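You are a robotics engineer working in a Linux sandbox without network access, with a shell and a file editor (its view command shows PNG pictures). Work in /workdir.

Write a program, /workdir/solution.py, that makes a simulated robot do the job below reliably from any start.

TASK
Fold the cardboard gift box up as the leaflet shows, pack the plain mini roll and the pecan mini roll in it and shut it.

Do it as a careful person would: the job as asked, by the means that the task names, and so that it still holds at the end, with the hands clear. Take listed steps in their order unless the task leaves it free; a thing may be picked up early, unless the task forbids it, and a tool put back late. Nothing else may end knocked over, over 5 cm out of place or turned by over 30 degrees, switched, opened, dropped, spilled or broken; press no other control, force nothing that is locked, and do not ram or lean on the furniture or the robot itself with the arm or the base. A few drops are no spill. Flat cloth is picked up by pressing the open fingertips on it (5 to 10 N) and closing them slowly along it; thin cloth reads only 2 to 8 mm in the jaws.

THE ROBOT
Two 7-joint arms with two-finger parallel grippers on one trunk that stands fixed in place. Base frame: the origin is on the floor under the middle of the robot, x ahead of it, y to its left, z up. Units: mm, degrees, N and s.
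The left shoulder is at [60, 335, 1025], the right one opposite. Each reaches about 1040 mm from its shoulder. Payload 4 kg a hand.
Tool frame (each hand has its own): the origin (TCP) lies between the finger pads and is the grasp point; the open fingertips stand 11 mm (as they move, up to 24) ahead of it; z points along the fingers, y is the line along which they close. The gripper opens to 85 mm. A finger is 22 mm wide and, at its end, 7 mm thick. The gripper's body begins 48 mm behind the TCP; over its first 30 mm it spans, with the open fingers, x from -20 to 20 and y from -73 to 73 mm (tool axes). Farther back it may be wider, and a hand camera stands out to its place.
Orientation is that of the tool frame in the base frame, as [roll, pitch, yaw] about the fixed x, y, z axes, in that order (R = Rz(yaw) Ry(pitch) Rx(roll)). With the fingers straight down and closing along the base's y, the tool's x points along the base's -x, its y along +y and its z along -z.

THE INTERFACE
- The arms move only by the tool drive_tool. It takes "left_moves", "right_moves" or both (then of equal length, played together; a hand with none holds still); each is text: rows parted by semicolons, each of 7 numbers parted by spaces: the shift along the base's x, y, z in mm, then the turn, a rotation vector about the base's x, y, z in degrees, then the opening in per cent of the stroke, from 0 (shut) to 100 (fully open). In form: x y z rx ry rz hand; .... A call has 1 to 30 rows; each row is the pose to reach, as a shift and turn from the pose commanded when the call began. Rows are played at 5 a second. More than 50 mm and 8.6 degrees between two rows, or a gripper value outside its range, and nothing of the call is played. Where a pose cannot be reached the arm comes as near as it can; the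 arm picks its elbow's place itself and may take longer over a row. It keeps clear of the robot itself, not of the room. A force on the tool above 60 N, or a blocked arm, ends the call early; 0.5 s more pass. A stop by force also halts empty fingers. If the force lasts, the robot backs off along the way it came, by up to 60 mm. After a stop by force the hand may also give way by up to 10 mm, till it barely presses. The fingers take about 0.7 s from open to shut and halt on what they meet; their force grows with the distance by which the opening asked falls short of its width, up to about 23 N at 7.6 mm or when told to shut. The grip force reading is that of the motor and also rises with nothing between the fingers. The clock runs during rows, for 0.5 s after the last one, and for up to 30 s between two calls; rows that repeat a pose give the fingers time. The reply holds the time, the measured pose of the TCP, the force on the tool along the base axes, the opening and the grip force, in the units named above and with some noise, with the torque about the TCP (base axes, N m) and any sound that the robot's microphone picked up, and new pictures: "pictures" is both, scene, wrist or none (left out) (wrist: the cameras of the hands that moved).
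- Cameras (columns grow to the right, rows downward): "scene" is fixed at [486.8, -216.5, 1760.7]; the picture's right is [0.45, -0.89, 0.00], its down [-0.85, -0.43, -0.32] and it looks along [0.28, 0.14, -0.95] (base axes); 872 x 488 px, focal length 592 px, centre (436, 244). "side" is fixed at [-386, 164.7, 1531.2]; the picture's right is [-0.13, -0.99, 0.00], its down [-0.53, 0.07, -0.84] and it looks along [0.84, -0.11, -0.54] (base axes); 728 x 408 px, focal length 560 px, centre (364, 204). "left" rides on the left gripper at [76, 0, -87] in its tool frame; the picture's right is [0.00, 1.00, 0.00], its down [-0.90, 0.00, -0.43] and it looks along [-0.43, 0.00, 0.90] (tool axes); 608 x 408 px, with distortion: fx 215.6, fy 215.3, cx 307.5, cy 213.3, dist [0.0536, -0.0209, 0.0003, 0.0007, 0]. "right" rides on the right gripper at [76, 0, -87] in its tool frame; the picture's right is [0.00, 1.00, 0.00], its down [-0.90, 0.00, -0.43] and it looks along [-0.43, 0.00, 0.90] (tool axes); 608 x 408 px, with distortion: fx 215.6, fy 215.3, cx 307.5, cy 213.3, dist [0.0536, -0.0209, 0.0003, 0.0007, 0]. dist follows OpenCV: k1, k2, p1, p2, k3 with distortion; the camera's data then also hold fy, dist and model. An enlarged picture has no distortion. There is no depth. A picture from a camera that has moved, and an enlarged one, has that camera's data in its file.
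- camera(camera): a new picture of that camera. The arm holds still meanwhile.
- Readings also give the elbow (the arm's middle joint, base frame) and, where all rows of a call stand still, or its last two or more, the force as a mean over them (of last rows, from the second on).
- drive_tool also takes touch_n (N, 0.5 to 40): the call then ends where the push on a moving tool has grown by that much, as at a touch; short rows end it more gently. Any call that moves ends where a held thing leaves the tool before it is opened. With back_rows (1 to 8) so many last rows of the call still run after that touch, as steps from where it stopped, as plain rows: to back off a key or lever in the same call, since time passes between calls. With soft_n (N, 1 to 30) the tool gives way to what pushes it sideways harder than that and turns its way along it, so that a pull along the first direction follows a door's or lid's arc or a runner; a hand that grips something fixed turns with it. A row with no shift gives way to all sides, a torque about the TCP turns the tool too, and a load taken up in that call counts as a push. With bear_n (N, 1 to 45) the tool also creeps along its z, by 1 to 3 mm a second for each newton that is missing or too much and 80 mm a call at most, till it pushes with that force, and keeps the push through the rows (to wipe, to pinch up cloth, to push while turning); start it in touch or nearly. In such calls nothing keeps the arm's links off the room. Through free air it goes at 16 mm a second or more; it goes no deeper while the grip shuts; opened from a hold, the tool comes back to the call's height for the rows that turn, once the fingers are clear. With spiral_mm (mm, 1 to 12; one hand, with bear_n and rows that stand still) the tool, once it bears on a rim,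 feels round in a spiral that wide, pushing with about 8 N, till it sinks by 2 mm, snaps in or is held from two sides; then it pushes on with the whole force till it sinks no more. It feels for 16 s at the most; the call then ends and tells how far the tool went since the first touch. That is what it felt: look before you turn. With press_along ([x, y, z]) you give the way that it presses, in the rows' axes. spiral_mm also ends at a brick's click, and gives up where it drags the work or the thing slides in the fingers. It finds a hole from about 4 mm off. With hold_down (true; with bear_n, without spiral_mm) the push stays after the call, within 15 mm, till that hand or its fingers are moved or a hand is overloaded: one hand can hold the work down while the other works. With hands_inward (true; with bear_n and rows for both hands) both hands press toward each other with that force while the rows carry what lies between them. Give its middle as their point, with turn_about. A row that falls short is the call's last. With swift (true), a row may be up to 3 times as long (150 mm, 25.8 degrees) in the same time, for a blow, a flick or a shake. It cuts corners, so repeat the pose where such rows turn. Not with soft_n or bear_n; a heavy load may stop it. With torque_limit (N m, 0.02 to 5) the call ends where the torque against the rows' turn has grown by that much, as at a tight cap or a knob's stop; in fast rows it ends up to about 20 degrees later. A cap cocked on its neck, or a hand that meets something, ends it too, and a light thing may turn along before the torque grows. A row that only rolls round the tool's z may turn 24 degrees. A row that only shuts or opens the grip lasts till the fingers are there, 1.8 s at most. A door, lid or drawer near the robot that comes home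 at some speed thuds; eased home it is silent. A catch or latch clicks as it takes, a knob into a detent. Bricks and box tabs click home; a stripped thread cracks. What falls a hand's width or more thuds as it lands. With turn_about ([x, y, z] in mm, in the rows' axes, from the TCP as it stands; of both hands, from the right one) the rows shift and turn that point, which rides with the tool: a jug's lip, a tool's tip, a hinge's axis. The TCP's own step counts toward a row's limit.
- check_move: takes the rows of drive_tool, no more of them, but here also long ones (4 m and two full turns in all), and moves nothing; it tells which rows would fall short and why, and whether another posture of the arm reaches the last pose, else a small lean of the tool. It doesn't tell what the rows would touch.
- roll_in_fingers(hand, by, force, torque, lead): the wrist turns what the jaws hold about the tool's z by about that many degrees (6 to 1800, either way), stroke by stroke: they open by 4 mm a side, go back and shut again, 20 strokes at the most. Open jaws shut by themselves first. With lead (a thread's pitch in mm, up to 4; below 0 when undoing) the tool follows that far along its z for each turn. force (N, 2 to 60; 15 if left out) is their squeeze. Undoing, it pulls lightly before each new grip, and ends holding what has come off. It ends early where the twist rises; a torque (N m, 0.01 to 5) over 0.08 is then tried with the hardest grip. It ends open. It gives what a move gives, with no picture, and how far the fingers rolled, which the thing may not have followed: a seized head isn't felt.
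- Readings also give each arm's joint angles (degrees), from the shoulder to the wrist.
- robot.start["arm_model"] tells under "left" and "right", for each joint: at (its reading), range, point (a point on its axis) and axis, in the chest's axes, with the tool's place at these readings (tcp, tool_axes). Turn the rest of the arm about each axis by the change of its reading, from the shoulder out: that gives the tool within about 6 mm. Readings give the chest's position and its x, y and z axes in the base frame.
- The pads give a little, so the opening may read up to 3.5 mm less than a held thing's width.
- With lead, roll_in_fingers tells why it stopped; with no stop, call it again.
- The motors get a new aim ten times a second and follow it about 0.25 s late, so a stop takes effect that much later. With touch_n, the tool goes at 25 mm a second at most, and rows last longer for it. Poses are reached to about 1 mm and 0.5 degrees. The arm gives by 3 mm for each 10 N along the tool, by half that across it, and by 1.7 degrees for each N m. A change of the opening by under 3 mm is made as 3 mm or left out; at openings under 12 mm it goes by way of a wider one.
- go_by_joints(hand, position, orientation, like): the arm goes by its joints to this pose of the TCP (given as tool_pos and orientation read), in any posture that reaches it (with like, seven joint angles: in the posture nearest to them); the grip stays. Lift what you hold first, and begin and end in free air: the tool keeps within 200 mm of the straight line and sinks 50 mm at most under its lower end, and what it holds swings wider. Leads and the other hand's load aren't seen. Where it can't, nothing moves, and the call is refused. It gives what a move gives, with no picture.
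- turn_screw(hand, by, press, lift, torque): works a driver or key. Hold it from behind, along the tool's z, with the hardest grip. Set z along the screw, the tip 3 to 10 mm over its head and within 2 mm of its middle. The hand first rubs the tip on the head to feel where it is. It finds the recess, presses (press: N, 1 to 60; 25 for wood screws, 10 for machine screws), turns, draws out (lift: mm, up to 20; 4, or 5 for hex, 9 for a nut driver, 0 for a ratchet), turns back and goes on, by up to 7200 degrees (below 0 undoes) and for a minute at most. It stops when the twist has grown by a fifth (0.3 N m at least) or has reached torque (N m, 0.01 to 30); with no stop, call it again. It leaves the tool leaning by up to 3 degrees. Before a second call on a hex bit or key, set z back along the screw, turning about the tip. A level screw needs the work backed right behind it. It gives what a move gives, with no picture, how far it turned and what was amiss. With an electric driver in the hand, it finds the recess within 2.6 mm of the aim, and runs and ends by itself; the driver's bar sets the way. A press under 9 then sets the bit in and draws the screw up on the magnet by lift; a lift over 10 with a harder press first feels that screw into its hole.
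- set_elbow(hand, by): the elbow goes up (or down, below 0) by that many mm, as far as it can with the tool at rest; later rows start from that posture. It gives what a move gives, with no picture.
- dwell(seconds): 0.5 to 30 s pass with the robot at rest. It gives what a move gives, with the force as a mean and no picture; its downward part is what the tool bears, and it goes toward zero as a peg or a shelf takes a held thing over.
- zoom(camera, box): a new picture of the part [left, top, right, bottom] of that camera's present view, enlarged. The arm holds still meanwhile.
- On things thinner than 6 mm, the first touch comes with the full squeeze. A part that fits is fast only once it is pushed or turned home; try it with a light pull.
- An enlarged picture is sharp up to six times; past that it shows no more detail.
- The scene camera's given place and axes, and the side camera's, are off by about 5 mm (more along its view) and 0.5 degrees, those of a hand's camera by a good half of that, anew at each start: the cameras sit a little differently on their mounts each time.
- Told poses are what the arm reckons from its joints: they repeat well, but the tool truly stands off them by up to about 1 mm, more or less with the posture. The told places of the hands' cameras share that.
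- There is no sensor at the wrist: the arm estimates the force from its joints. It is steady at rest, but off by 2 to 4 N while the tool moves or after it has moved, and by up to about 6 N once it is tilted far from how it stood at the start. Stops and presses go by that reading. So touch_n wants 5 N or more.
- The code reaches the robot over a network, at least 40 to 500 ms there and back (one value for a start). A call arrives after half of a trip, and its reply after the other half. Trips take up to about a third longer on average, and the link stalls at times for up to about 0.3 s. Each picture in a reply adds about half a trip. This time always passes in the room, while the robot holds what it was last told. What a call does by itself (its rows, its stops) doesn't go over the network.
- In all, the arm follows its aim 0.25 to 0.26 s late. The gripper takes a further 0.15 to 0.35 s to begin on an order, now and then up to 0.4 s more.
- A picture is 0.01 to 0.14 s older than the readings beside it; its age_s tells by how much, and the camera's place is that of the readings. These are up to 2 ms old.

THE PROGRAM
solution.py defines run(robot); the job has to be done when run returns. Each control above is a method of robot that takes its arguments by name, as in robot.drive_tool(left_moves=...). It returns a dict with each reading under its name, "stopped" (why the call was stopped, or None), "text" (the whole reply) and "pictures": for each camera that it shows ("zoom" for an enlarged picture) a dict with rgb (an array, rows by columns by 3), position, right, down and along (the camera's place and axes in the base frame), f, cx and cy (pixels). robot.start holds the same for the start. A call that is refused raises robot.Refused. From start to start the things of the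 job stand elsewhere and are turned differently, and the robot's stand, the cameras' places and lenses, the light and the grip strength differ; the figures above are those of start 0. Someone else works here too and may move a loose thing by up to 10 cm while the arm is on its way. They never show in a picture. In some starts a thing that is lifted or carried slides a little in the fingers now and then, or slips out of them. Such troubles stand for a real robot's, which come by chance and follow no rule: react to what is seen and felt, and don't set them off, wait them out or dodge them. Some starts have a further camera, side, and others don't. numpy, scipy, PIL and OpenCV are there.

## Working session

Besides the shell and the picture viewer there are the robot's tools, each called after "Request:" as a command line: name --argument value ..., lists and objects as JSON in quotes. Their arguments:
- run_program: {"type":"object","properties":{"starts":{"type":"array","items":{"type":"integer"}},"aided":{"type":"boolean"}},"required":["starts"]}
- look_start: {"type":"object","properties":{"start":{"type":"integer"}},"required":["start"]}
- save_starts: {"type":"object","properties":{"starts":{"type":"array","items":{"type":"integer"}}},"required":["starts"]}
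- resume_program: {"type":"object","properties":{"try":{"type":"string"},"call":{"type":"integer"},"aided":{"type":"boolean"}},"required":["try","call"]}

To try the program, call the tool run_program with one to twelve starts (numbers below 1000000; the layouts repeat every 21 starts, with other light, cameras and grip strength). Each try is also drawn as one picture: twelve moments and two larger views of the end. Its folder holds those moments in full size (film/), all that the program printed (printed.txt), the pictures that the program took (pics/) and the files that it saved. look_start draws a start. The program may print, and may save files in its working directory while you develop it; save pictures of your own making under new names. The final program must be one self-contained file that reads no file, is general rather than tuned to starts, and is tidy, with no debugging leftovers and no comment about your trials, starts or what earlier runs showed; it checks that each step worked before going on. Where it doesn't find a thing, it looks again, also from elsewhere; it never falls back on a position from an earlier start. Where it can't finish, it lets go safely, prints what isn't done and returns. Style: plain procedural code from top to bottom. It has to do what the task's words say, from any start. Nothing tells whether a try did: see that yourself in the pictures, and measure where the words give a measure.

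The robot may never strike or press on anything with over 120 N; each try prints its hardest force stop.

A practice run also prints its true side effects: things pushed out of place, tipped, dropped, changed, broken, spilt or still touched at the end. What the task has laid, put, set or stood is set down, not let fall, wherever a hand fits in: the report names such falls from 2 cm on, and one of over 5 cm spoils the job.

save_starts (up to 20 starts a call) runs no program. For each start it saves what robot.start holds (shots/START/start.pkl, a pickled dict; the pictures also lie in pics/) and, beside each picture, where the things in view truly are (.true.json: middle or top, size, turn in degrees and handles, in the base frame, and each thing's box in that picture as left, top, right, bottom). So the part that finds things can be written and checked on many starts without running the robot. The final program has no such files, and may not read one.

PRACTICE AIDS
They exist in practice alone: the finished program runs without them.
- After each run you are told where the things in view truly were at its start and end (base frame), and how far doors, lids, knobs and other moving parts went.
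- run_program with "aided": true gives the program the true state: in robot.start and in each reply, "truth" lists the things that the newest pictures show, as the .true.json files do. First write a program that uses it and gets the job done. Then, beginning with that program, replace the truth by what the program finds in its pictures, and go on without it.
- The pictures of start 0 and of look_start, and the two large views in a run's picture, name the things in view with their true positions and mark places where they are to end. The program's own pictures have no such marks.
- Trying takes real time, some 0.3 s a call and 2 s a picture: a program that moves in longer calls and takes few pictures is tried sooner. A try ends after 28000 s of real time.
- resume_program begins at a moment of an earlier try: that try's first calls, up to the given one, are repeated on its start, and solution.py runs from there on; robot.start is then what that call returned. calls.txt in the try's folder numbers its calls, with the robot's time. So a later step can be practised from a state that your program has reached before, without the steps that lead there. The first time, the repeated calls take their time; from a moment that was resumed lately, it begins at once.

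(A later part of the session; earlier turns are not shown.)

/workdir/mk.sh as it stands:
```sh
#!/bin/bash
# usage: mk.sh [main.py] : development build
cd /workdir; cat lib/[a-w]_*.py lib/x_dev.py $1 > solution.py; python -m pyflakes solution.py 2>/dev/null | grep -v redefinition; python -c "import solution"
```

```bash
cd /workdir; ./mk.sh; cat lib/a_base.py lib/b_box.py
```

```text
import itertools
import re
from collections import Counter
from contextlib import suppress

import cv2
import numpy as np
from scipy.optimize import least_squares
from scipy.spatial import cKDTree
from scipy.spatial.transform import Rotation

HANDS = ("left", "right")
OTHER = {"left": "right", "right": "left"}
X, Y, Z = np.eye(3)
TABLE = 740.0

# What is known of the robot and the room while the job runs.
state = {}


class Trouble(Exception):
    """A step cannot be carried out."""


# ---------------------------------------------------------------- poses (4 x 4 matrices)

def unit(vector):
    vector = np.asarray(vector, float)
    return vector / np.linalg.norm(vector)


def shift(x=0.0, y=0.0, z=0.0):
    pose = np.eye(4)
    pose[:3, 3] = x, y, z
    return pose


def turn(axis, degrees, about=(0, 0, 0)):
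    pose = np.eye(4)
    pose[:3, :3] = cv2.Rodrigues(unit(axis) * np.radians(degrees))[0]
    pose[:3, 3] = about - pose[:3, :3] @ about
    return pose


def aim(point, along, across):
    """The pose at a point whose z runs along one direction and whose y runs across."""
    along = unit(along)
    across = unit(across - along * np.dot(across, along))
    pose = shift(*point)
    pose[:3, :3] = np.column_stack([np.cross(across, along), across, along])
    return pose


def carry(pose, points):
    """Points taken along by a pose, or by each of several."""
    origin = pose[..., :3, 3] if pose.ndim == 2 else pose[..., None, :3, 3]
    return np.asarray(points, float) @ np.swapaxes(pose[..., :3, :3], -1, -2) + origin


def flat_pose(x, y, yaw):
    """The pose, or poses, of something that lies on the table."""
    x, y, yaw = np.broadcast_arrays(x, y, np.radians(yaw))
    pose = np.tile(shift(z=TABLE), (*x.shape, 1, 1))
    pose[..., 0, 0], pose[..., 0, 1], pose[..., 0, 3] = np.cos(yaw), -np.sin(yaw), x
    pose[..., 1, 0], pose[..., 1, 1], pose[..., 1, 3] = np.sin(yaw), np.cos(yaw), y
    return pose


def yaw_of(pose):
    return np.degrees(np.arctan2(pose[..., 1, 0], pose[..., 0, 0]))


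def place_of(pose):
    return np.array([*pose[:2, 3], yaw_of(pose)])


def wrapped(degrees):
    return (degrees + 180) % 360 - 180


def turn_between(first, second):
    """The rotation vector, in degrees, that takes one pose to another."""
    return np.degrees(Rotation.from_matrix(second[:3, :3] @ first[:3, :3].T).as_rotvec())


def between(first, second, step=45.0, swing=8.0):
    """Poses on the straight way from one pose to another, without the first."""
    way, spin = second[:3, 3] - first[:3, 3], turn_between(first, second)
    count = int(max(1, np.ceil(np.linalg.norm(way) / step), np.ceil(np.linalg.norm(spin) / swing)))
    parts = np.arange(1, count + 1)[:, None] / count
    poses = np.tile(first, (count, 1, 1))
    poses[:, :3, 3] += parts * way
    poses[:, :3, :3] = Rotation.from_rotvec(parts * np.radians(spin)).as_matrix() @ first[:3, :3]
    return list(poses)


# ---------------------------------------------------------------- the arms

UPPER_ARM, FOREARM, WRIST_TO_TCP = 420.8, 314.4, 309.5
SHOULDER = {"left": np.array([60.0, 335, 1025]), "right": np.array([60.0, -335, 1025])}
REACH = 724.0
STROKE = 85.0
PAD = 22.0
HALF_TURN = turn(Z, 180)
IMPOSSIBLE = 10.0

# Balls (x, y, z, radius in the tool frame) that cover a hand; the first six ride with the fingers.
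HAND_BALLS = np.array([
    [0, 4, 8, 13], [0, -4, 8, 13], [0, 9, -20, 17], [0, -9, -20, 17], [0, 40, -56, 24], [0, -40, -56, 24],
    [0, 0, -62, 28], [0, 0, -98, 44], [0, 0, -138, 46], [0, 0, -180, 48], [0, 0, -225, 48],
    [0, 0, -270, 50], [0, 0, -310, 56], [79, 0, -97, 30], [45, 0, -118, 24], [63, 24, -152, 38],
    [63, -24, -152, 38], [-50, 0, -102, 24]], float)
BALL_TRAVEL = np.array([.5, -.5, .5, -.5, .17, -.17] + [0] * 12)
RADII = np.concatenate([HAND_BALLS[:, 3], [70] * 4, [85], [75] * 5])


def tip(opening):
    """How far the fingertips stand ahead of the TCP."""
    return float(np.interp(opening, [0, 20, 40, 60, 70, 85], [24.3, 23.9, 22.0, 18.3, 15.8, 11.0]))


def resting(hand, swing=12, radius=276):
    """A pose with the fingers down, swung outward about the shoulder and so far from it."""
    return shift(*SHOULDER[hand]) @ turn(Z * SHOULDER[hand][1], swing) @ aim((radius, 0, 35), -Z, -Y)


def posture(hand, poses):
    """With the elbow up: wrist, elbow, the wrist's distance, and the elbow's and wrist's angles."""
    wrist = poses[..., :3, 3] - WRIST_TO_TCP * poses[..., :3, 2]
    way = wrist - SHOULDER[hand]
    distance = np.linalg.norm(way, axis=-1, keepdims=True)
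    way = way / distance
    span = np.clip(distance, 150, UPPER_ARM + FOREARM - 1)
    ahead = (UPPER_ARM ** 2 - FOREARM ** 2 + span ** 2) / (2 * span)
    side = np.cross(Z, way)
    side /= np.linalg.norm(side, axis=-1, keepdims=True)
    upper = ahead * way + np.sqrt(UPPER_ARM ** 2 - ahead ** 2) * np.cross(way, side)
    lower = (span * way - upper) / FOREARM
    local = np.stack([np.cross(side, lower), side, lower], -2) @ poses[..., :3, :3]
    angles = np.degrees([np.arccos(np.clip((upper * lower).sum(-1) / UPPER_ARM, -1, 1)),
                         np.arctan2(local[..., 1, 2], local[..., 0, 2]),
                         np.arccos(np.clip(local[..., 2, 2], -1, 1)),
                         np.arctan2(-local[..., 2, 1], local[..., 2, 0])])
    return wrist, SHOULDER[hand] + upper, distance[..., 0], angles


def balls(hand, poses, opening=0.0, elbow=None):
    """For each pose, the centres of the balls that cover the whole arm."""
    wrist, raised = posture(hand, poses)[:2]
    wrist, elbow = wrist[..., None, :], (raised if elbow is None else elbow)[..., None, :]
    parts = np.arange(1, 6)[:, None] / 5
    return np.concatenate([carry(poses, HAND_BALLS[:, :3] + np.multiply.outer(opening, np.outer(BALL_TRAVEL, Y))),
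                           wrist + parts * (elbow - wrist), elbow + parts * (SHOULDER[hand] - elbow)], -2)


def arm_gap(first, second):
    """The least room between each of the first balls' runs (last axes: pose, ball) and all the second."""
    radii = np.resize(RADII[:second.shape[-2]], second.size // 3)
    second = second.reshape(-1, 3)
    squares = (first ** 2).sum(-1)[..., None] + (second ** 2).sum(1) - 2 * first @ second.T
    return ((np.sqrt(np.maximum(squares, 0)) - radii).min(-1) - RADII[:first.shape[-2]]).min((-1, -2))


def block_gap(centres, block, radii=RADII):
    """The least room between each run of balls and a block, given as its pose and its two corners."""
    pose, low, high = block
    local = (centres - pose[:3, 3]) @ pose[:3, :3]
    outside = np.maximum(np.maximum(low - local, local - high), 0)
    return (np.linalg.norm(outside, axis=-1) - radii).min((-1, -2))


def shortfall(spare):
    """The cost of a margin: nothing from 1 up, 10 and more once it is used up."""
    return np.where(spare >= 0, 3 * np.maximum(1 - spare, 0) ** 2, IMPOSSIBLE - spare)


def joint_strain(hand, runs, reach=REACH):
    """How near to its limits an arm comes in each run of poses."""
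    distance, (elbow, twist, bend, roll) = posture(hand, runs)[2:]
    twist, roll = (abs(np.unwrap(angle, period=360)).max(-1) for angle in (twist, roll))
    return sum(map(shortfall, [(reach - distance.max(-1)) / 25, (140 - elbow.max(-1)) / 15, (150 - twist) / 30,
                               (116 - bend.max(-1)) / 12, (bend.min(-1) - 12) / 15, (174 - roll) / 20]))


def strain(hand, runs, opening=0.0, blocks=None, reach=REACH):
    """How badly an arm manages each run of poses in the room: below 1 with ease, from 10 on not at all."""
    runs = np.asarray(runs)
    centres = balls(hand, runs, opening)
    gap = np.min([block_gap(centres, block) for block in blocks or state["blocks"].values()], 0)
    height = (centres[..., 4:, 2] - RADII[4:]).min((-1, -2)) - TABLE
    return joint_strain(hand, runs, reach) + shortfall((gap - 10) / 30) + shortfall(height / 8)


# ---------------------------------------------------------------- driving

def call(control, **arguments):
    reply = getattr(state["robot"], control)(**arguments)
    state["reply"].update(reply)
    state["clicks"] += sum(line.count("click") for line in reply["text"].splitlines() if line.startswith("heard"))
    return reply


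def measured(hand):
    pose = shift(*state["reply"][hand + "_tool_pos"])
    pose[:3, :3] = Rotation.from_euler("xyz", state["reply"][hand + "_orientation"], degrees=True).as_matrix()
    return pose


def given(hand):
    """How far a hand has given way to its load."""
    return (measured(hand) - state["aim"][hand])[:3, 3]


def force(hand):
    return np.array(state["reply"][hand + "_contact_force"])


def width(hand):
    return state["reply"][hand + "_grip_width"]


def move(hand, *poses, opening=None, step=45.0, swing=8.0, may_stop=False, **options):
    """Take a hand through poses, with one opening (mm) or one for each pose."""
    goals = list(zip(poses, np.broadcast_to(state["opening"][hand] if opening is None else opening, len(poses))))
    while goals:
        start, rows = state["aim"][hand], []
        for (last, _), (pose, gap) in zip([(start, None), *goals], goals):
            rows += [(part, gap) for part in between(last, pose, step, swing)]
        text = ";".join(" ".join("%.2f" % n for n in (*(pose - start)[:3, 3], *turn_between(start, pose), gap / STROKE * 100))
                        for pose, gap in rows[:30])
        reply = call("drive_tool", pictures="none", **{hand + "_moves": text}, **options)
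        stopped, short = reply["stopped"], "out of reach" in reply["text"]
        state["aim"][hand], state["opening"][hand] = rows[:30][-1]
        if stopped or short or "bear_n" in options:
            state["aim"][hand] = measured(hand)
        if stopped and state["holder"] == OTHER[hand]:
            press_again(OTHER[hand])
        brushed = re.match(r"stopped in row (\d+).*left the tool", stopped or "")
        if short or stopped and not (brushed or may_stop):
            raise Trouble("a move ended early: %s" % (stopped or "out of reach"))
        if stopped and may_stop:
            return
        goals = rows[int(brushed[1]):] or rows[-1:] if brushed else rows[30:]


def press_again(hand):
    """A stop takes the load off both hands: put it back on the one that was holding the work."""
    wanted, state["aim"][hand] = state["aim"][hand], measured(hand)
    if np.linalg.norm((wanted - state["aim"][hand])[:3, 3]) > 3:
        move(hand, wanted, step=5)


def grip(hand, opening):
    """Open or shut the fingers where the hand stands."""
    move(hand, *[state["aim"][hand]] * 3, opening=opening)


def nudge(hand, way, **options):
    move(hand, shift(*way) @ state["aim"][hand], **options)


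def swing_over(hand, first, second):
    """Poses from one to another, rolled the way round that the wrist allows."""
    axis = np.cross(first[:3, 2], second[:3, 2]) + 1e-9 * X
    tilt = np.degrees(np.arccos(np.clip(first[:3, 2] @ second[:3, 2], -1, 1)))
    roll = yaw_of(np.linalg.inv(turn(axis, tilt) @ first) @ second)
    _, twist, bend, spin = posture(hand, np.array([first, second]))[3]
    change = spin[1] - spin[0] + (twist[1] - twist[0]) * np.cos(np.radians(bend.mean()))
    roll += 360 * np.round((change - roll) / 360)
    way = second[:3, 3] - first[:3, 3]
    count = int(max(1, np.ceil(np.linalg.norm(way) / 42), np.ceil(np.hypot(tilt, roll) / 7.8)))
    poses = [turn(axis, tilt * k / count) @ first @ turn(Z, roll * k / count) for k in range(1, count + 1)]
    for k, pose in enumerate(poses, 1):
        pose[:3, 3] = first[:3, 3] + way * k / count
    return poses


def route(hand, goal, opening):
    """The best way through free air to a pose, and its cost."""
    start = state["aim"][hand]
    other = balls(OTHER[hand], state["aim"][OTHER[hand]], state["opening"][OTHER[hand]])
    blocks = obstacles()
    ends = balls(hand, np.array([start, goal]), opening)
    room = min(25.0, arm_gap(ends, other) / 2 - 3)
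    floor = strain(hand, [[start], [goal]], opening, blocks).max()
    toward_shoulder = unit((SHOULDER[hand] - (start + goal)[:3, 3] / 2) * [1, 1, 0])
    sideways = np.cross(Z, toward_shoulder)
    best = (np.inf, None)
    for rise, back, aside in itertools.product((0, 70, 160, 260), (0, 100, 200), (0, 120, -120)):
        detour = rise * Z + back * toward_shoulder + aside * sideways
        if np.linalg.norm(detour) / 200 > best[0]:
            continue
        stops = [start, shift(*detour) @ start, shift(*detour) @ goal, goal] if detour.any() else [start, goal]
        poses = [pose for leg in zip(stops, stops[1:]) for pose in swing_over(hand, *leg)]
        cost = np.linalg.norm(detour) / 200 + max(0, strain(hand, poses, opening, blocks) - floor)
        cost += shortfall((arm_gap(balls(hand, np.array(poses), opening), other) - room) / 50)
        if hand in state["loads"]:
            load = carry(np.array(poses) @ state["loads"][hand], ROLL_CORE)
            cost += shortfall((min(block_gap(load, block, 21) for block in blocks) - 4) / 12)
        best = min(best, (cost, poses), key=lambda entry: entry[0])
    return best


def travel(hand, goal, opening=None):
    """Go through free air to a pose, and keep the elbow up."""
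    opening = state["opening"][hand] if opening is None else opening
    for _ in range(3):
        raise_elbow(hand)
        state["aim"][hand] = measured(hand)
        if abs(state["aim"][hand] - goal).max() < 1 and np.linalg.norm(turn_between(state["aim"][hand], goal)) < 1:
            return grip(hand, opening)
        cost, poses = route(hand, goal, max(opening, state["opening"][hand]))
        if cost >= 3 and OTHER[hand] not in state["busy"]:
            state["busy"].add(hand)
            park(OTHER[hand])
            state["busy"].discard(hand)
            cost, poses = route(hand, goal, max(opening, state["opening"][hand]))
        if cost >= IMPOSSIBLE:
            break
        try:
            for first in range(0, len(poses), 10):
                move(hand, *poses[first:first + 10], opening=opening)
                raise_elbow(hand)
        except Trouble:
            if "at its end" in state["reply"]["text"]:
                unwind(hand)
            continue
        state["aim"][hand] = measured(hand)
        return
    raise Trouble("no free way for the %s hand" % hand)


def raise_elbow(hand):
    lack = posture(hand, measured(hand))[1][2] - state["reply"][hand + "_elbow"][2]
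    if lack > 8:
        call("set_elbow", hand=hand, by=float(lack))


def unwind(hand):
    """Free an arm whose joints have run to an end, by taking it to a plain posture before its shoulder."""
    with suppress(state["robot"].Refused):
        call("go_by_joints", hand=hand, position=resting(hand, 0, 340)[:3, 3].tolist(), orientation=[180, 0, 0],
             like=[0, 5, 0, 99, 0, 76, 0])


def park(hand):
    """Take a hand out of the way, and turn its wrist back there if it has flipped over."""
    if np.linalg.norm((state["aim"][hand] - state["rest"][hand])[:3, 3]) > 5:
        travel(hand, state["rest"][hand])
        if state["reply"][hand + "_joint angles"][5] < 0:
            unwind(hand)
            travel(hand, state["rest"][hand])


# ---------------------------------------------------------------- the carton
# The box frame lies on the table under the middle of the base: x runs along the back wall, y towards the lid.

CARD = 3.0


def mirrored(half):
    return half + [(-x, y) for x, y in reversed(half)]


# Each panel: the panel it hangs on, a point of its crease, the way it extends, and its outline in the flat blank.
PANELS = {
    "base": (None, None, None, mirrored([(84, -61.6), (84, 61.7)])),
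    "front wall": ("base", (0, -61.6), -Y, mirrored([(85.5, -61.6), (85.5, -110.6)])),
    "wall top": ("front wall", (0, -110.6), -Y, mirrored([(82, -110.6), (82, -117.2)])),
    "inner wall": ("wall top", (0, -117.2), -Y, mirrored([(82, -117.2), (78.5, -164.7)])),
    "back wall": ("base", (0, 61.7), Y, mirrored([(84.5, 61.7), (84.5, 110.6)])),
    "lid": ("back wall", (0, 110.6), Y, mirrored([(80, 110.6), (80, 223.8)])),
    "flap": ("lid", (0, 223.8), Y, mirrored([(75, 223.8), (63.5, 264.8)])),
}
SIDES = {"left": -1, "right": 1}
for _name, _s in SIDES.items():
    PANELS[_name + " side"] = ("base", (84 * _s, 0), X * _s, [
        (x * _s, y) for x, y in [(84, -58.2), (133.3, -58.2), (133.3, 58.2), (84, 58.2)]])
    PANELS[_name + " front ear"] = (_name + " side", (109 * _s, -58.2), -Y, [
        (x * _s, y) for x, y in [(87, -58.2), (87, -118.4), (121, -118.4), (131.5, -98), (131.5, -58.2)]])
    PANELS[_name + " back ear"] = (_name + " side", (109 * _s, 58.2), Y, [
        (x * _s, y) for x, y in [(87, 58.2), (87, 115.2), (121, 115.2), (131.5, 95.5), (131.5, 58.2)]])
    PANELS[_name + " wing"] = ("lid", (79.5 * _s, 170), X * _s, [
        (x * _s, y) for x, y in [(80, 118), (88, 119), (97.5, 124), (106, 135), (120.7, 159), (120.7, 201.5), (80, 217.5)]])
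LID = ["back wall", "lid", "flap", "left wing", "right wing"]
TRAY = [name for name in PANELS if name not in LID]
ROLLED_OVER = {"front wall": 90, "wall top": 86, "inner wall": 94}
MAST = {"mast": (np.eye(4), np.array([-100, -110, 0]), np.array([110, 110, 2000]))}


def fold(name):
    """How far a panel is known to be bent at its crease."""
    return state["folds"].get(name, 0)


def locked(folds):
    """Whether the front wall is rolled over the ears and holds the tray together."""
    return folds.get("front wall", 0) > 80 and folds.get("wall top", 0) > 60


def panel_pose(name, folds):
    """What takes a panel's points from the flat blank to their place in the box frame."""
    parent, crease, way, _ = PANELS[name]
    if parent is None:
        return np.eye(4)
    return panel_pose(parent, folds) @ turn(np.cross(way, Z), folds.get(name, 0), np.array([*crease, CARD / 2]))


def outline(name, folds, height=CARD / 2):
    return carry(panel_pose(name, folds), [(x, y, height) for x, y in PANELS[name][3]])


def carton_blocks():
    """Two blocks that hold the carton as it is folded now: one round the tray and one round the lid."""
    parts = [np.concatenate([outline(name, state["folds"]) for name in names]) for names in (TRAY, LID)]
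    return [(state["box"], corners.min(0) - [0, 0, 50], corners.max(0)) for corners in parts]


def carton_top():
    return max(high[2] for _, _, high in carton_blocks())


def obstacles(*besides):
    """Blocks round all that stands in the room, besides some things."""
    blocks = [block for name, block in state["blocks"].items() if name not in besides]
    return blocks + (carton_blocks() if "box" in state and "carton" not in besides else [])
```

```bash
cd /workdir; cat lib/c_room.py; cat lib/h_main.py lib/x_dev.py
```

```text
# ---------------------------------------------------------------- pictures

def project(view, points):
    """Pixels and depths of points in a view."""
    local = (points - view["position"]) @ view["axes"].T
    depth = np.maximum(local[..., 2:], 1)
    return view["f"] * local[..., :2] / depth + view["centre"], depth[..., 0]


def hull(view, points):
    """The convex outline of points in a view."""
    return cv2.convexHull(np.clip(project(view, points)[0], -4000, 4000).astype(np.float32))[:, 0]


def sample(image, pixels):
    """An image's values at pixels given in rows and columns; 0 outside it."""
    if pixels.size == 0:
        return np.zeros(pixels.shape[:-1])
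    return cv2.remap(image, np.clip(pixels, -9, 9999).astype(np.float32), None, cv2.INTER_LINEAR)


def painted(shape, *polygons):
    mask = np.zeros(shape[:2], np.uint8)
    for polygon in polygons:
        cv2.fillPoly(mask, [np.rint(np.asarray(polygon) * 16).astype(np.int32)], 1, shift=4)
    return mask


def covered(weights, *polygons):
    """The sum of an image's values inside polygons."""
    mask = painted(weights.shape, *polygons)
    return cv2.mean(weights, mask)[0] * cv2.countNonZero(mask)


def corrected(view, error):
    """A view with its camera shifted (mm) and turned (degrees) along its own axes."""
    return {**view, "position": view["position"] + error[:3] @ view["axes"],
            "axes": cv2.Rodrigues(np.radians(error[3:]))[0] @ view["axes"]}


def hidden_by(hand, view):
    """The part of a view that an arm may hide."""
    mask = np.zeros(view["rgb"].shape[:2], np.uint8)
    centres = balls(hand, measured(hand), width(hand), np.array(state["reply"][hand + "_elbow"]))
    for pixel, depth, radius in zip(*project(view, centres[:7 if hand == view["camera"] else None]), RADII * 1.25 + 2):
        stretch = np.hypot(1, np.linalg.norm(pixel - view["centre"]) / view["f"])
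        if depth > radius and stretch < 3:
            cv2.circle(mask, tuple(pixel.astype(int).tolist()), int(view["f"] * radius / depth * stretch), 1, -1)
    if hand == view["camera"]:
        light = view["rgb"].max(2)
        mask &= cv2.dilate((light < 0.55 * np.percentile(light, 70)).astype(np.uint8), np.ones((11, 11)))
    if hand in state["loads"]:
        mask |= painted(mask.shape, hull(view, carry(measured(hand) @ state["loads"][hand], SKIN * 1.3)))
    return mask


def as_view(picture, camera):
    """A picture without distortion, with its colours taken against the table's and the robot masked out."""
    rgb, f, centre = picture["rgb"], picture["f"], np.array([picture["cx"], picture["cy"]])
    clear = np.ones(rgb.shape[:2], np.float32)
    if "dist" in picture:
        lens = np.array([[f, 0, centre[0]], [0, picture["fy"], centre[1]], [0, 0, 1]])
        plain = np.array([[f, 0, centre[0]], [0, f, centre[1]], [0, 0, 1]])
        rgb, clear = (cv2.undistort(image, lens, np.array(picture["dist"]), None, plain) for image in (rgb, clear))
    view = {"camera": camera, "f": f, "centre": centre, "position": np.array(picture["position"]),
            "axes": np.array([picture["right"], picture["down"], picture["along"]]),
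            "rgb": cv2.GaussianBlur(rgb.astype(np.float32), (0, 0), 0.8)}
    view = corrected(view, state["lenses"].get(camera, np.zeros(6)))
    view["clear"] = clear * (1 - hidden_by("left", view)) * (1 - hidden_by("right", view))
    red, green, blue = view["rgb"].transpose(2, 0, 1) + 5
    tones = np.dstack([(blue - red) / (blue + red), np.log(red / green), np.log(blue / green)])
    table = tones[(tones[..., 0] > 0.02) & (blue > 45) & (view["clear"] > 0.99)]
    if len(table) > 4000 or camera not in state["whites"]:
        state["whites"][camera] = np.median(table, 0) if len(table) > 500 else np.float32([0.12, -0.14, 0.1])
    tones -= state["whites"][camera]
    return {**view, "blue": tones[..., 0].copy(), "tint": tones[..., 1:]}


def look(camera):
    return as_view(call("camera", camera=camera)["pictures"][camera], camera)


def refine(score, start, steps, rounds=4):
    """Climb to the best score by ever finer steps."""
    best, moves = (score(start), np.array(start, float)), np.array(list(itertools.product((0, -1, 1), repeat=len(start))))
    for scale in 0.5 ** np.arange(rounds):
        for _ in range(20):
            step = max(((score(place), place) for place in best[1] + moves[1:] * steps * scale), key=lambda s: s[0])
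            if step[0] <= best[0]:
                break
            best = step
    return best


# ---------------------------------------------------------------- the room
# Maps of the table's plane have a row for each x and a column for each y.

CELL = 5.0
MAP_CORNER = np.array([0.0, -1200.0])
MAP = np.dstack([*np.mgrid[0:1600:CELL, -1200:1000:CELL], np.full((320, 440), TABLE)])
NO_LANE = np.full(MAP.shape[:2], np.inf)
LEAFLET = np.array([(x, y, z) for y in (-210, 210) for x, z in ((-97, 0), (0, 265), (97, 0))], float)
ROLL = np.array([125.0, 42.0, 38.0])
ROLL_CORE = np.array([(x, 0, 0) for x in (-42, 0, 42)], float)


def cells(points):
    """Columns and rows of points on a map."""
    return ((points[..., :2] - MAP_CORNER) / CELL)[..., ::-1]


def look_up(name, points):
    """The values of one of the room's maps under points."""
    columns, rows = np.moveaxis(np.rint(cells(points)).astype(int), -1, 0)
    return state[name][np.clip(rows, 0, MAP.shape[0] - 1), np.clip(columns, 0, MAP.shape[1] - 1)]


def distance_to(mask):
    return CELL * np.minimum(cv2.distanceTransform((mask == 0).astype(np.uint8), cv2.DIST_L2, 5), sum(mask.shape))


def opened(mask, size):
    return cv2.morphologyEx(mask.astype(np.uint8), cv2.MORPH_OPEN, np.ones((size, size), np.uint8)) > 0


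def from_above(view):
    """Where a view shows the table's plane, and how blue it is there."""
    pixels = project(view, MAP)[0]
    steep = view["position"][2] - TABLE > 0.42 * np.linalg.norm(MAP - view["position"], axis=2)
    return (sample(view["clear"], pixels) > 0.99) & steep, sample(view["blue"], pixels)


def onto_table(view, rays):
    """Where rays from a camera meet the table's plane."""
    drop = np.maximum(-rays[..., 2:], 0.05 * np.linalg.norm(rays, axis=-1, keepdims=True))
    return view["position"] + rays * (view["position"][2] - TABLE) / drop


def shadow(view, corners):
    """The part of the map that something with these corners hides from a view."""
    return cv2.convexHull(cells(onto_table(view, corners - view["position"])).astype(np.float32))[:, 0]


def find_blank(bare, card):
    """The flat blank's pose, and how well its shape fits there (1 at best)."""
    best, size = (-np.inf, None), 121
    for yaw in range(0, 360, 4):
        shape = painted((size, size), *[carry(turn(Z, yaw), outline(name, {}))[:, 1::-1] / CELL + size // 2
                                        for name in PANELS]).astype(np.float32)
        rim = cv2.dilate(shape, np.ones((7, 7))) - shape
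        score = (cv2.filter2D(card - 3 * bare, -1, shape, borderType=cv2.BORDER_CONSTANT)
                 + cv2.filter2D(bare - card, -1, 2 * rim, borderType=cv2.BORDER_CONSTANT)) / (shape + 2 * rim).sum()
        cell = np.unravel_index(score.argmax(), score.shape)
        best = max(best, (score[cell], flat_pose(*MAP[cell][:2], yaw)), key=lambda fit: fit[0])
    return best


def find_leaflet(views, bares, pales):
    """The place (x, y, yaw) of the standing leaflet whose outline best covers the pale part of the table in each view."""
    weights = [pale - 2.0 * bare for bare, pale in zip(bares, pales)]

    def score(place):
        return sum(covered(weight, shadow(view, carry(flat_pose(*place), LEAFLET))) for view, weight in zip(views, weights))

    if "leaflet" in state:
        value, place = refine(score, state["leaflet"], (16, 16, 4), 2)
        return place if value > score(state["leaflet"]) + 150 else state["leaflet"]
    always = opened(sum(pales) * (sum(bares) == 0), 9)
    if not always.any():
        return None
    middle = MAP[np.unravel_index(distance_to(~always).argmax(), always.shape)][:2]
    starts = [(*(middle + (x, y)), yaw) for x in (-100, 0, 100) for y in (-100, 0, 100) for yaw in range(0, 180, 15)]
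    return max((refine(score, start, (32, 32, 8)) for start in sorted(starts, key=score)[-3:]), key=lambda fit: fit[0])[1]


def map_things(views):
    """Note what stands on the table besides the carton, as far as some views show it."""
    seens, bares, pales = [], [], []
    for view in views:
        seen, blue = from_above(view)
        carton = painted(MAP.shape, *[shadow(view, carry(state["box"], outline(name, state["folds"]))) for name in PANELS])
        bares.append(opened(seen & (blue > -0.06), 3) & (state["inside"] > 0))
        seens.append(seen & (distance_to(carton) >= 18) | bares[-1])
        pales.append(1.0 * (seens[-1] & (abs(blue + 0.22) < 0.12) & (state["inside"] > 15)))
    place = find_leaflet(views, bares, pales)
    if place is None:
        return False
    state["leaflet"], leaflet = place, flat_pose(*place)
    for half, top in ((97, 66), (73, 132), (49, 198), (25, 265)):
        state["blocks"]["leaflet", top] = (leaflet, np.array([-half, -210, 0]), np.array([half, 210, top]))
    under = painted(MAP.shape, *[cells(carry(state["box"], outline(name, state["folds"]))) for name in PANELS
                                 if outline(name, state["folds"])[:, 2].max() < 10])
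    state["taken"] = np.where(np.any(seens, 0), ~np.any(bares, 0), state["taken"] & (distance_to(under) >= 18))
    state["free"] = distance_to(opened(state["taken"] & (state["inside"] > 15), 4) | (MAP[..., 0] < 120)
                                | painted(MAP.shape, cells(carry(leaflet, LEAFLET[[0, 2, 5, 3]]))))
    return True


def map_room(views):
    """Find the table, the walls, the blank and the leaflet."""
    seens, blues = zip(*map(from_above, views))
    bare = np.any([opened(seen & (blue > -0.06), 3) for seen, blue in zip(seens, blues)], 0)
    _, labels, stats, _ = cv2.connectedComponentsWithStats(cv2.dilate(bare.astype(np.uint8), np.ones((5, 5))))
    bare &= stats[labels, cv2.CC_STAT_AREA] > 800
    card = np.any([seen & (abs(blue + 0.28) < 0.075) for seen, blue in zip(seens, blues)], 0) & ~bare
    fit, box = find_blank(bare.astype(np.float32), card.astype(np.float32))
    if fit < 0.5:
        return False
    rim = cv2.convexHull(MAP[bare][:, :2].astype(np.float32))[:, 0]
    table = painted(MAP.shape, cells(rim)) > 0
    state.update(box=box, inside=distance_to(~table) - distance_to(table), taken=table, blocks=dict(MAST))
    state.pop("leaflet", None)
    corners = np.c_[cv2.boxPoints(cv2.minAreaRect(rim)), [TABLE] * 4]
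    for k, (first, second) in enumerate(zip(corners, np.roll(corners, 1, 0))):
        outward = unit(first + second - 2 * corners.mean(0))
        if all(outward @ (first - shoulder) > 120 for shoulder in SHOULDER.values()):
            state["blocks"]["wall", k] = (aim(first, outward, Z), np.array([-3000, -3000, 0]), np.full(3, 3000))
    return map_things(views)


def choose_rest(hand):
    """The resting pose that keeps off the walls and hides least of the table round the carton from the scene camera."""
    eye = np.array(state["robot"].start["pictures"]["scene"]["position"])
    rays = MAP[(state["inside"] > 0) & (np.linalg.norm(MAP - state["box"][:3, 3], axis=2) < 500)][::7] - eye
    rays /= np.linalg.norm(rays, axis=1, keepdims=True)
    options = []
    for swing, radius in itertools.product(range(10, 101, 15), (276, 380)):
        centres = balls(hand, resting(hand, swing, radius))
        hidden = (((centres - eye) ** 2).sum(1) - (rays @ (centres - eye).T) ** 2 < (1.3 * RADII) ** 2).any(1).mean()
        room = min(block_gap(centres[None], block) for block in obstacles())
        options.append((10 * hidden + shortfall((room - 20) / 80) + abs(swing - 40) / 60 - radius / 100, swing, radius))
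    return resting(hand, *min(options)[1:])


# ---------------------------------------------------------------- the job

def steps_left():
    """What the carton, as it was last seen, still needs, in the leaflet's order: words, a function, its arguments."""
    steps = [(fold(side + " side") > 70, "raise the %s side" % side, raise_side, side) for side in SIDES]
    steps += [(fold("%s %s ear" % (side, end)) > 65, "turn in the %s %s ear" % (side, end), fold_ear, side, end)
              for end in ("front", "back") for side in SIDES]
    steps += [(fold("front wall") > 12, "raise the front wall", start_strip, "front wall"),
              (fold("wall top") + fold("inner wall") > 30, "bend the inner wall", crease_end, "front wall", 20, 20),
              (locked(state["folds"]), "lock the front wall", lock_front),
              (fold("back wall") > 12, "raise the back wall", start_strip, "back wall")]
    steps += [(fold(side + " wing") > (70 if fold("flap") > 40 else 90), "fold in the %s wing" % side, fold_wing, side) for side in SIDES]
    steps += [(fold("flap") > 40, "fold in the flap", crease_end, "back wall", 22, 35)]
    steps += [(name in state["packed"], "pack the %s roll" % name, pack_roll, name) for name in BANDS]
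    steps += [("board" not in state, "put the serving board back", return_board),
              (min(map(fold, LID)) > 72 and fold("back wall") + fold("lid") > 168, "shut the lid", shut_lid)]
    return [step for done, *step in steps if not done]


def back_off():
    """After a step has gone wrong, open the fingers where they stand and draw them back."""
    for hand in sorted(state["busy"], key=lambda hand: hand == state["holder"]):
        state["aim"][hand] = measured(hand)
        with suppress(Trouble):
            if hand != state["holder"]:
                grip(hand, np.clip(width(hand) + 12, 0 if hand in state["loads"] else 60, STROKE))
            state["loads"].pop(hand, None)
            nudge(hand, -30 * state["aim"][hand][:3, 2], step=10)


def begin(robot):
    state.clear()
    state.update(robot=robot, reply=dict(robot.start), clicks=0, busy=set(), holder=None, loads={},
                 lenses={}, whites={}, blocks=dict(MAST), folds={}, packed={}, lane=NO_LANE)
    state["aim"] = {hand: measured(hand) for hand in HANDS}
    state["rest"] = {hand: resting(hand) for hand in HANDS}
    state["opening"] = {hand: min(STROKE, width(hand)) for hand in HANDS}


def fold_and_pack():
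    """Take the first step that is still needed and look at what came of it, until none is left."""
    attempts = Counter()
    while steps_left():
        words, step, *arguments = steps_left()[0]
        attempts[words] += 1
        if attempts[words] > 4:
            raise Trouble("the hands cannot " + words)
        try:
            step(*arguments)
        except Trouble as trouble:
            print("Could not %s: %s." % (words, trouble))
            back_off()
        inspect()


def run(robot):
    begin(robot)
    try:
        survey()
        fold_and_pack()
    except (Trouble, robot.Refused) as trouble:
        print("Giving up: %s. Not done: %s." % (trouble, "; ".join(step[0] for step in steps_left())))
        with suppress(robot.Refused):
            back_off()
    with suppress(Trouble, robot.Refused):
        let_go()


# ---------------------------------------------------------------- development aids
import builtins
np.set_printoptions(precision=1, suppress=True, linewidth=200)
LOG = open('log.txt', 'w')
def print(*a): builtins.print(*a, file=LOG, flush=True)
SHORT = {'left side':'LS','right side':'RS','left front ear':'LFE','right front ear':'RFE','left back ear':'LBE','right back ear':'RBE','front wall':'FW','wall top':'WT','inner wall':'IW','back wall':'BW','lid':'LID','flap':'FL','left wing':'LW','right wing':'RW'}
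def truth():
    return {t['name'].replace('cardboard gift box','').replace('lid ','').strip():t for t in state['reply'].get('truth') or []}
def tfolds():
    return {n:t['now'] for n,t in truth().items() if 'now' in t}
def tbox():
    T=truth(); M={'':(0,0),'back wall':(0,61.7),'front wall':(0,-61.6),'left side':(-84,0),'right side':(84,0)}
    A=[m for n,m in M.items() if n in T]; B=[T[n]['pivot' if n else 'centre'][:2] for n in M if n in T]
    A=np.array(A,float);B=np.array(B,float);A0=A-A.mean(0);B0=B-B.mean(0)
    a=np.degrees(np.arctan2((A0[:,0]*B0[:,1]-A0[:,1]*B0[:,0]).sum(),(A0*B0).sum())) if len(A)>2 else T['']['yaw']
    c=B.mean(0)-turn(Z,a)[:2,:2]@A.mean(0)
    return flat_pose(c[0],c[1],a)
def cheat():
    state['box']=tbox(); state['folds'].update(tfolds())
def say(tag,*hands):
    r=state['reply']; B=state['box']; T=truth(); out=[tag,'#%d'%state['calls']]
    for h in hands:
        m=measured(h)
        out.append('| %s%s e%s F%s w%.1f'%(h[0],carry(np.linalg.inv(B),m[:3,3]).round(),B[:3,:3].T@(m-state['aim'][h])[:3,3],B[:3,:3].T@force(h),width(h)))
    if '' in T:
        t=T['']; out.append('| box%s y%d t%d'%(carry(np.linalg.inv(B),t['centre']).round(),(t['yaw']-yaw_of(B)+180)%360-180,t['tilt']))
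    seen=state.setdefault('said',{})
    for n,a in tfolds().items():
        if abs(a-seen.get(n,0))>1.2: out.append('%s=%.0f'%(SHORT[n],a)); seen[n]=a
    print(*out)
_call=call
def call(control,**kw):
    r=_call(control,**kw); state['calls']+=1
    for l in r['text'].split('\n'):
        if l.startswith('heard') or 'out of reach' in l: print('   ',l[:200])
    if 'would meet' in r['text']:
        A,B=[balls(h,measured(h),width(h)) for h in HANDS]; D=np.linalg.norm(A[:,None]-B,axis=2)-RADII[:,None]-RADII
        print('    MEET',[(int(D.flat[k]),*map(int,np.unravel_index(k,D.shape))) for k in np.argsort(D,axis=None)[:4]],[round(posture(h,measured(h))[1][2]-r[h+'_elbow'][2]) for h in HANDS])
    if r.get('stopped'): print('    STOP',r['stopped'][:100])
    return r
_begin=begin
def begin(robot,calls=0):
    _begin(robot); state['calls']=calls; state['record']=True; state['tag']='start'
    state['opening']={h:min(85,width(h)) if width(h)>3.5 else 0 for h in HANDS}
def shot(*cams):
    for c in cams: call('camera',camera=c)

import pickle
_as_view=as_view
def as_view(picture,camera):
    v=_as_view(picture,camera)
    if state.get('record'):
        r={k:x for k,x in state['reply'].items() if k not in('pictures','truth','text')}
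        p={**picture,'rgb':cv2.imencode('.png',picture['rgb'])[1]}
        pickle.dump(dict(picture=p,camera=camera,reply=r,truth=truth(),box=state.get('box'),folds=dict(state['folds']),tag=state.get('tag'),lenses=dict(state['lenses']),loads=dict(state['loads'])),open('v%04d_%s.pkl'%(state['calls'],camera),'wb'))
    return v

def off(box):
    if '' not in truth(): return None
    t=tbox(); return np.r_[carry(np.linalg.inv(t),box[:3,3])[:2],wrapped(yaw_of(box)-yaw_of(t))]
def rolloff(name,r):
    t=truth().get(name+' mini roll')
    if not t: return None
    T=shift(z=t['centre'][2]-740)@flat_pose(*t['centre'][:2],t['yaw']); return np.r_[carry(np.linalg.inv(T),r[:3,3]),(yaw_of(r)-t['yaw']+90)%180-90,t['tilt']]
def tagged(name,after):
    f=globals()[name]
    def g(*a):
        state['tag']=name; r=f(*a); after(r,*a); return r
    globals()[name]=g
def keep():
    pickle.dump({k:v for k,v in state.items() if k not in('robot','reply')},open('s%04d.pkl'%state['calls'],'wb'))
def seen(r):
    tf=tfolds()
    print('SEEN #%d'%state['calls'],place_of(state['box']).round(),off(state['box']),' '.join('%s %.0f/%.0f'%(SHORT[n],fold(n),tf.get(n,-99)) for n in SHORT if abs(fold(n)-tf.get(n,fold(n)))>4 or abs(fold(n)-state.setdefault('shown',{}).get(n,0))>6),
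          *[(n,place_of(p).round()) for n,p in state['packed'].items()]); state['shown']=dict(state['folds']); keep()
    if steps_left(): print('==',steps_left()[0][0])
tagged('inspect',seen); tagged('survey',seen)
tagged('unwind',lambda r,h:print('UNWIND',h,state['reply'][h+'_joint angles']))
tagged('calibrate',lambda r:print('CAL',r,state['lenses']))
tagged('glance',lambda r,h:print('  glance',h[0],off(state['box'])))
tagged('find_roll',lambda r,n:print('  find',n,place_of(r).round(),r[2,3],rolloff(n,r)))
tagged('check_roll',lambda r,n,*a:print('  check',n,rolloff(n,r)))
_agreement=agreement
def agreement(*a):
    r=_agreement(*a)
    if r<.88: print('  agreement %.2f'%r,a[0]['camera'])
    return r
def resume(robot,run,calls):
    """carry on from a saved state of an earlier try"""
    begin(robot,calls); aim_,op=state['aim'],state['opening']
    state.update(pickle.load(open('/workdir/runs/%s/s%04d.pkl'%(run,calls),'rb'))); state.update(aim=aim_,opening=op)

def tagged2(name,after):
    f=globals()[name]
    def g(*a,**k):
        r=f(*a,**k); after(r,*a); return r
    globals()[name]=g
_choose=choose
def choose(*a):
    p=_choose(*a)
    if state.get('arranging'): print('PLAN %.1f'%p['cost'],p['hand'],len(p['runs']),*([place_of(p['slide'][2][-1]).round(),'slide'] if p['slide'] else []))
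    return p
_arrange=arrange
def arrange(*a,**k):
    state['arranging']=True
    try: return _arrange(*a,**k)
    finally: state['arranging']=False
_play=play
def play(hand,*strokes):
    for s in strokes: _play(hand,s); say('stroke',hand)
tagged2('press_on',lambda r,h,*a:say('press',h,OTHER[h]))
tagged2('seat_tabs',lambda r,h,*a:say('seated',h,OTHER[h]))
tagged2('squeeze',lambda r,h:print('   squeeze %.1f'%r,width(h)))
tagged2('band_offset',lambda r,v,n,roll:print('   crept',r,rolloff(n,roll@shift(r))))
tagged2('direct_grasp',lambda r,*a:print('DIRECT',r))
tagged2('bring_nearer',lambda r,n,roll,h,g:print('NEARER',h,place_of(roll),np.array(g)))
tagged2('drag_board',lambda r,b,w:print('BOARD',place_of(b),w))
tagged2('find_board',lambda r,*a:print('   board',place_of(r)))
tagged2('choose_rest',lambda r,h:print('REST',h,r[:3,3]))
```

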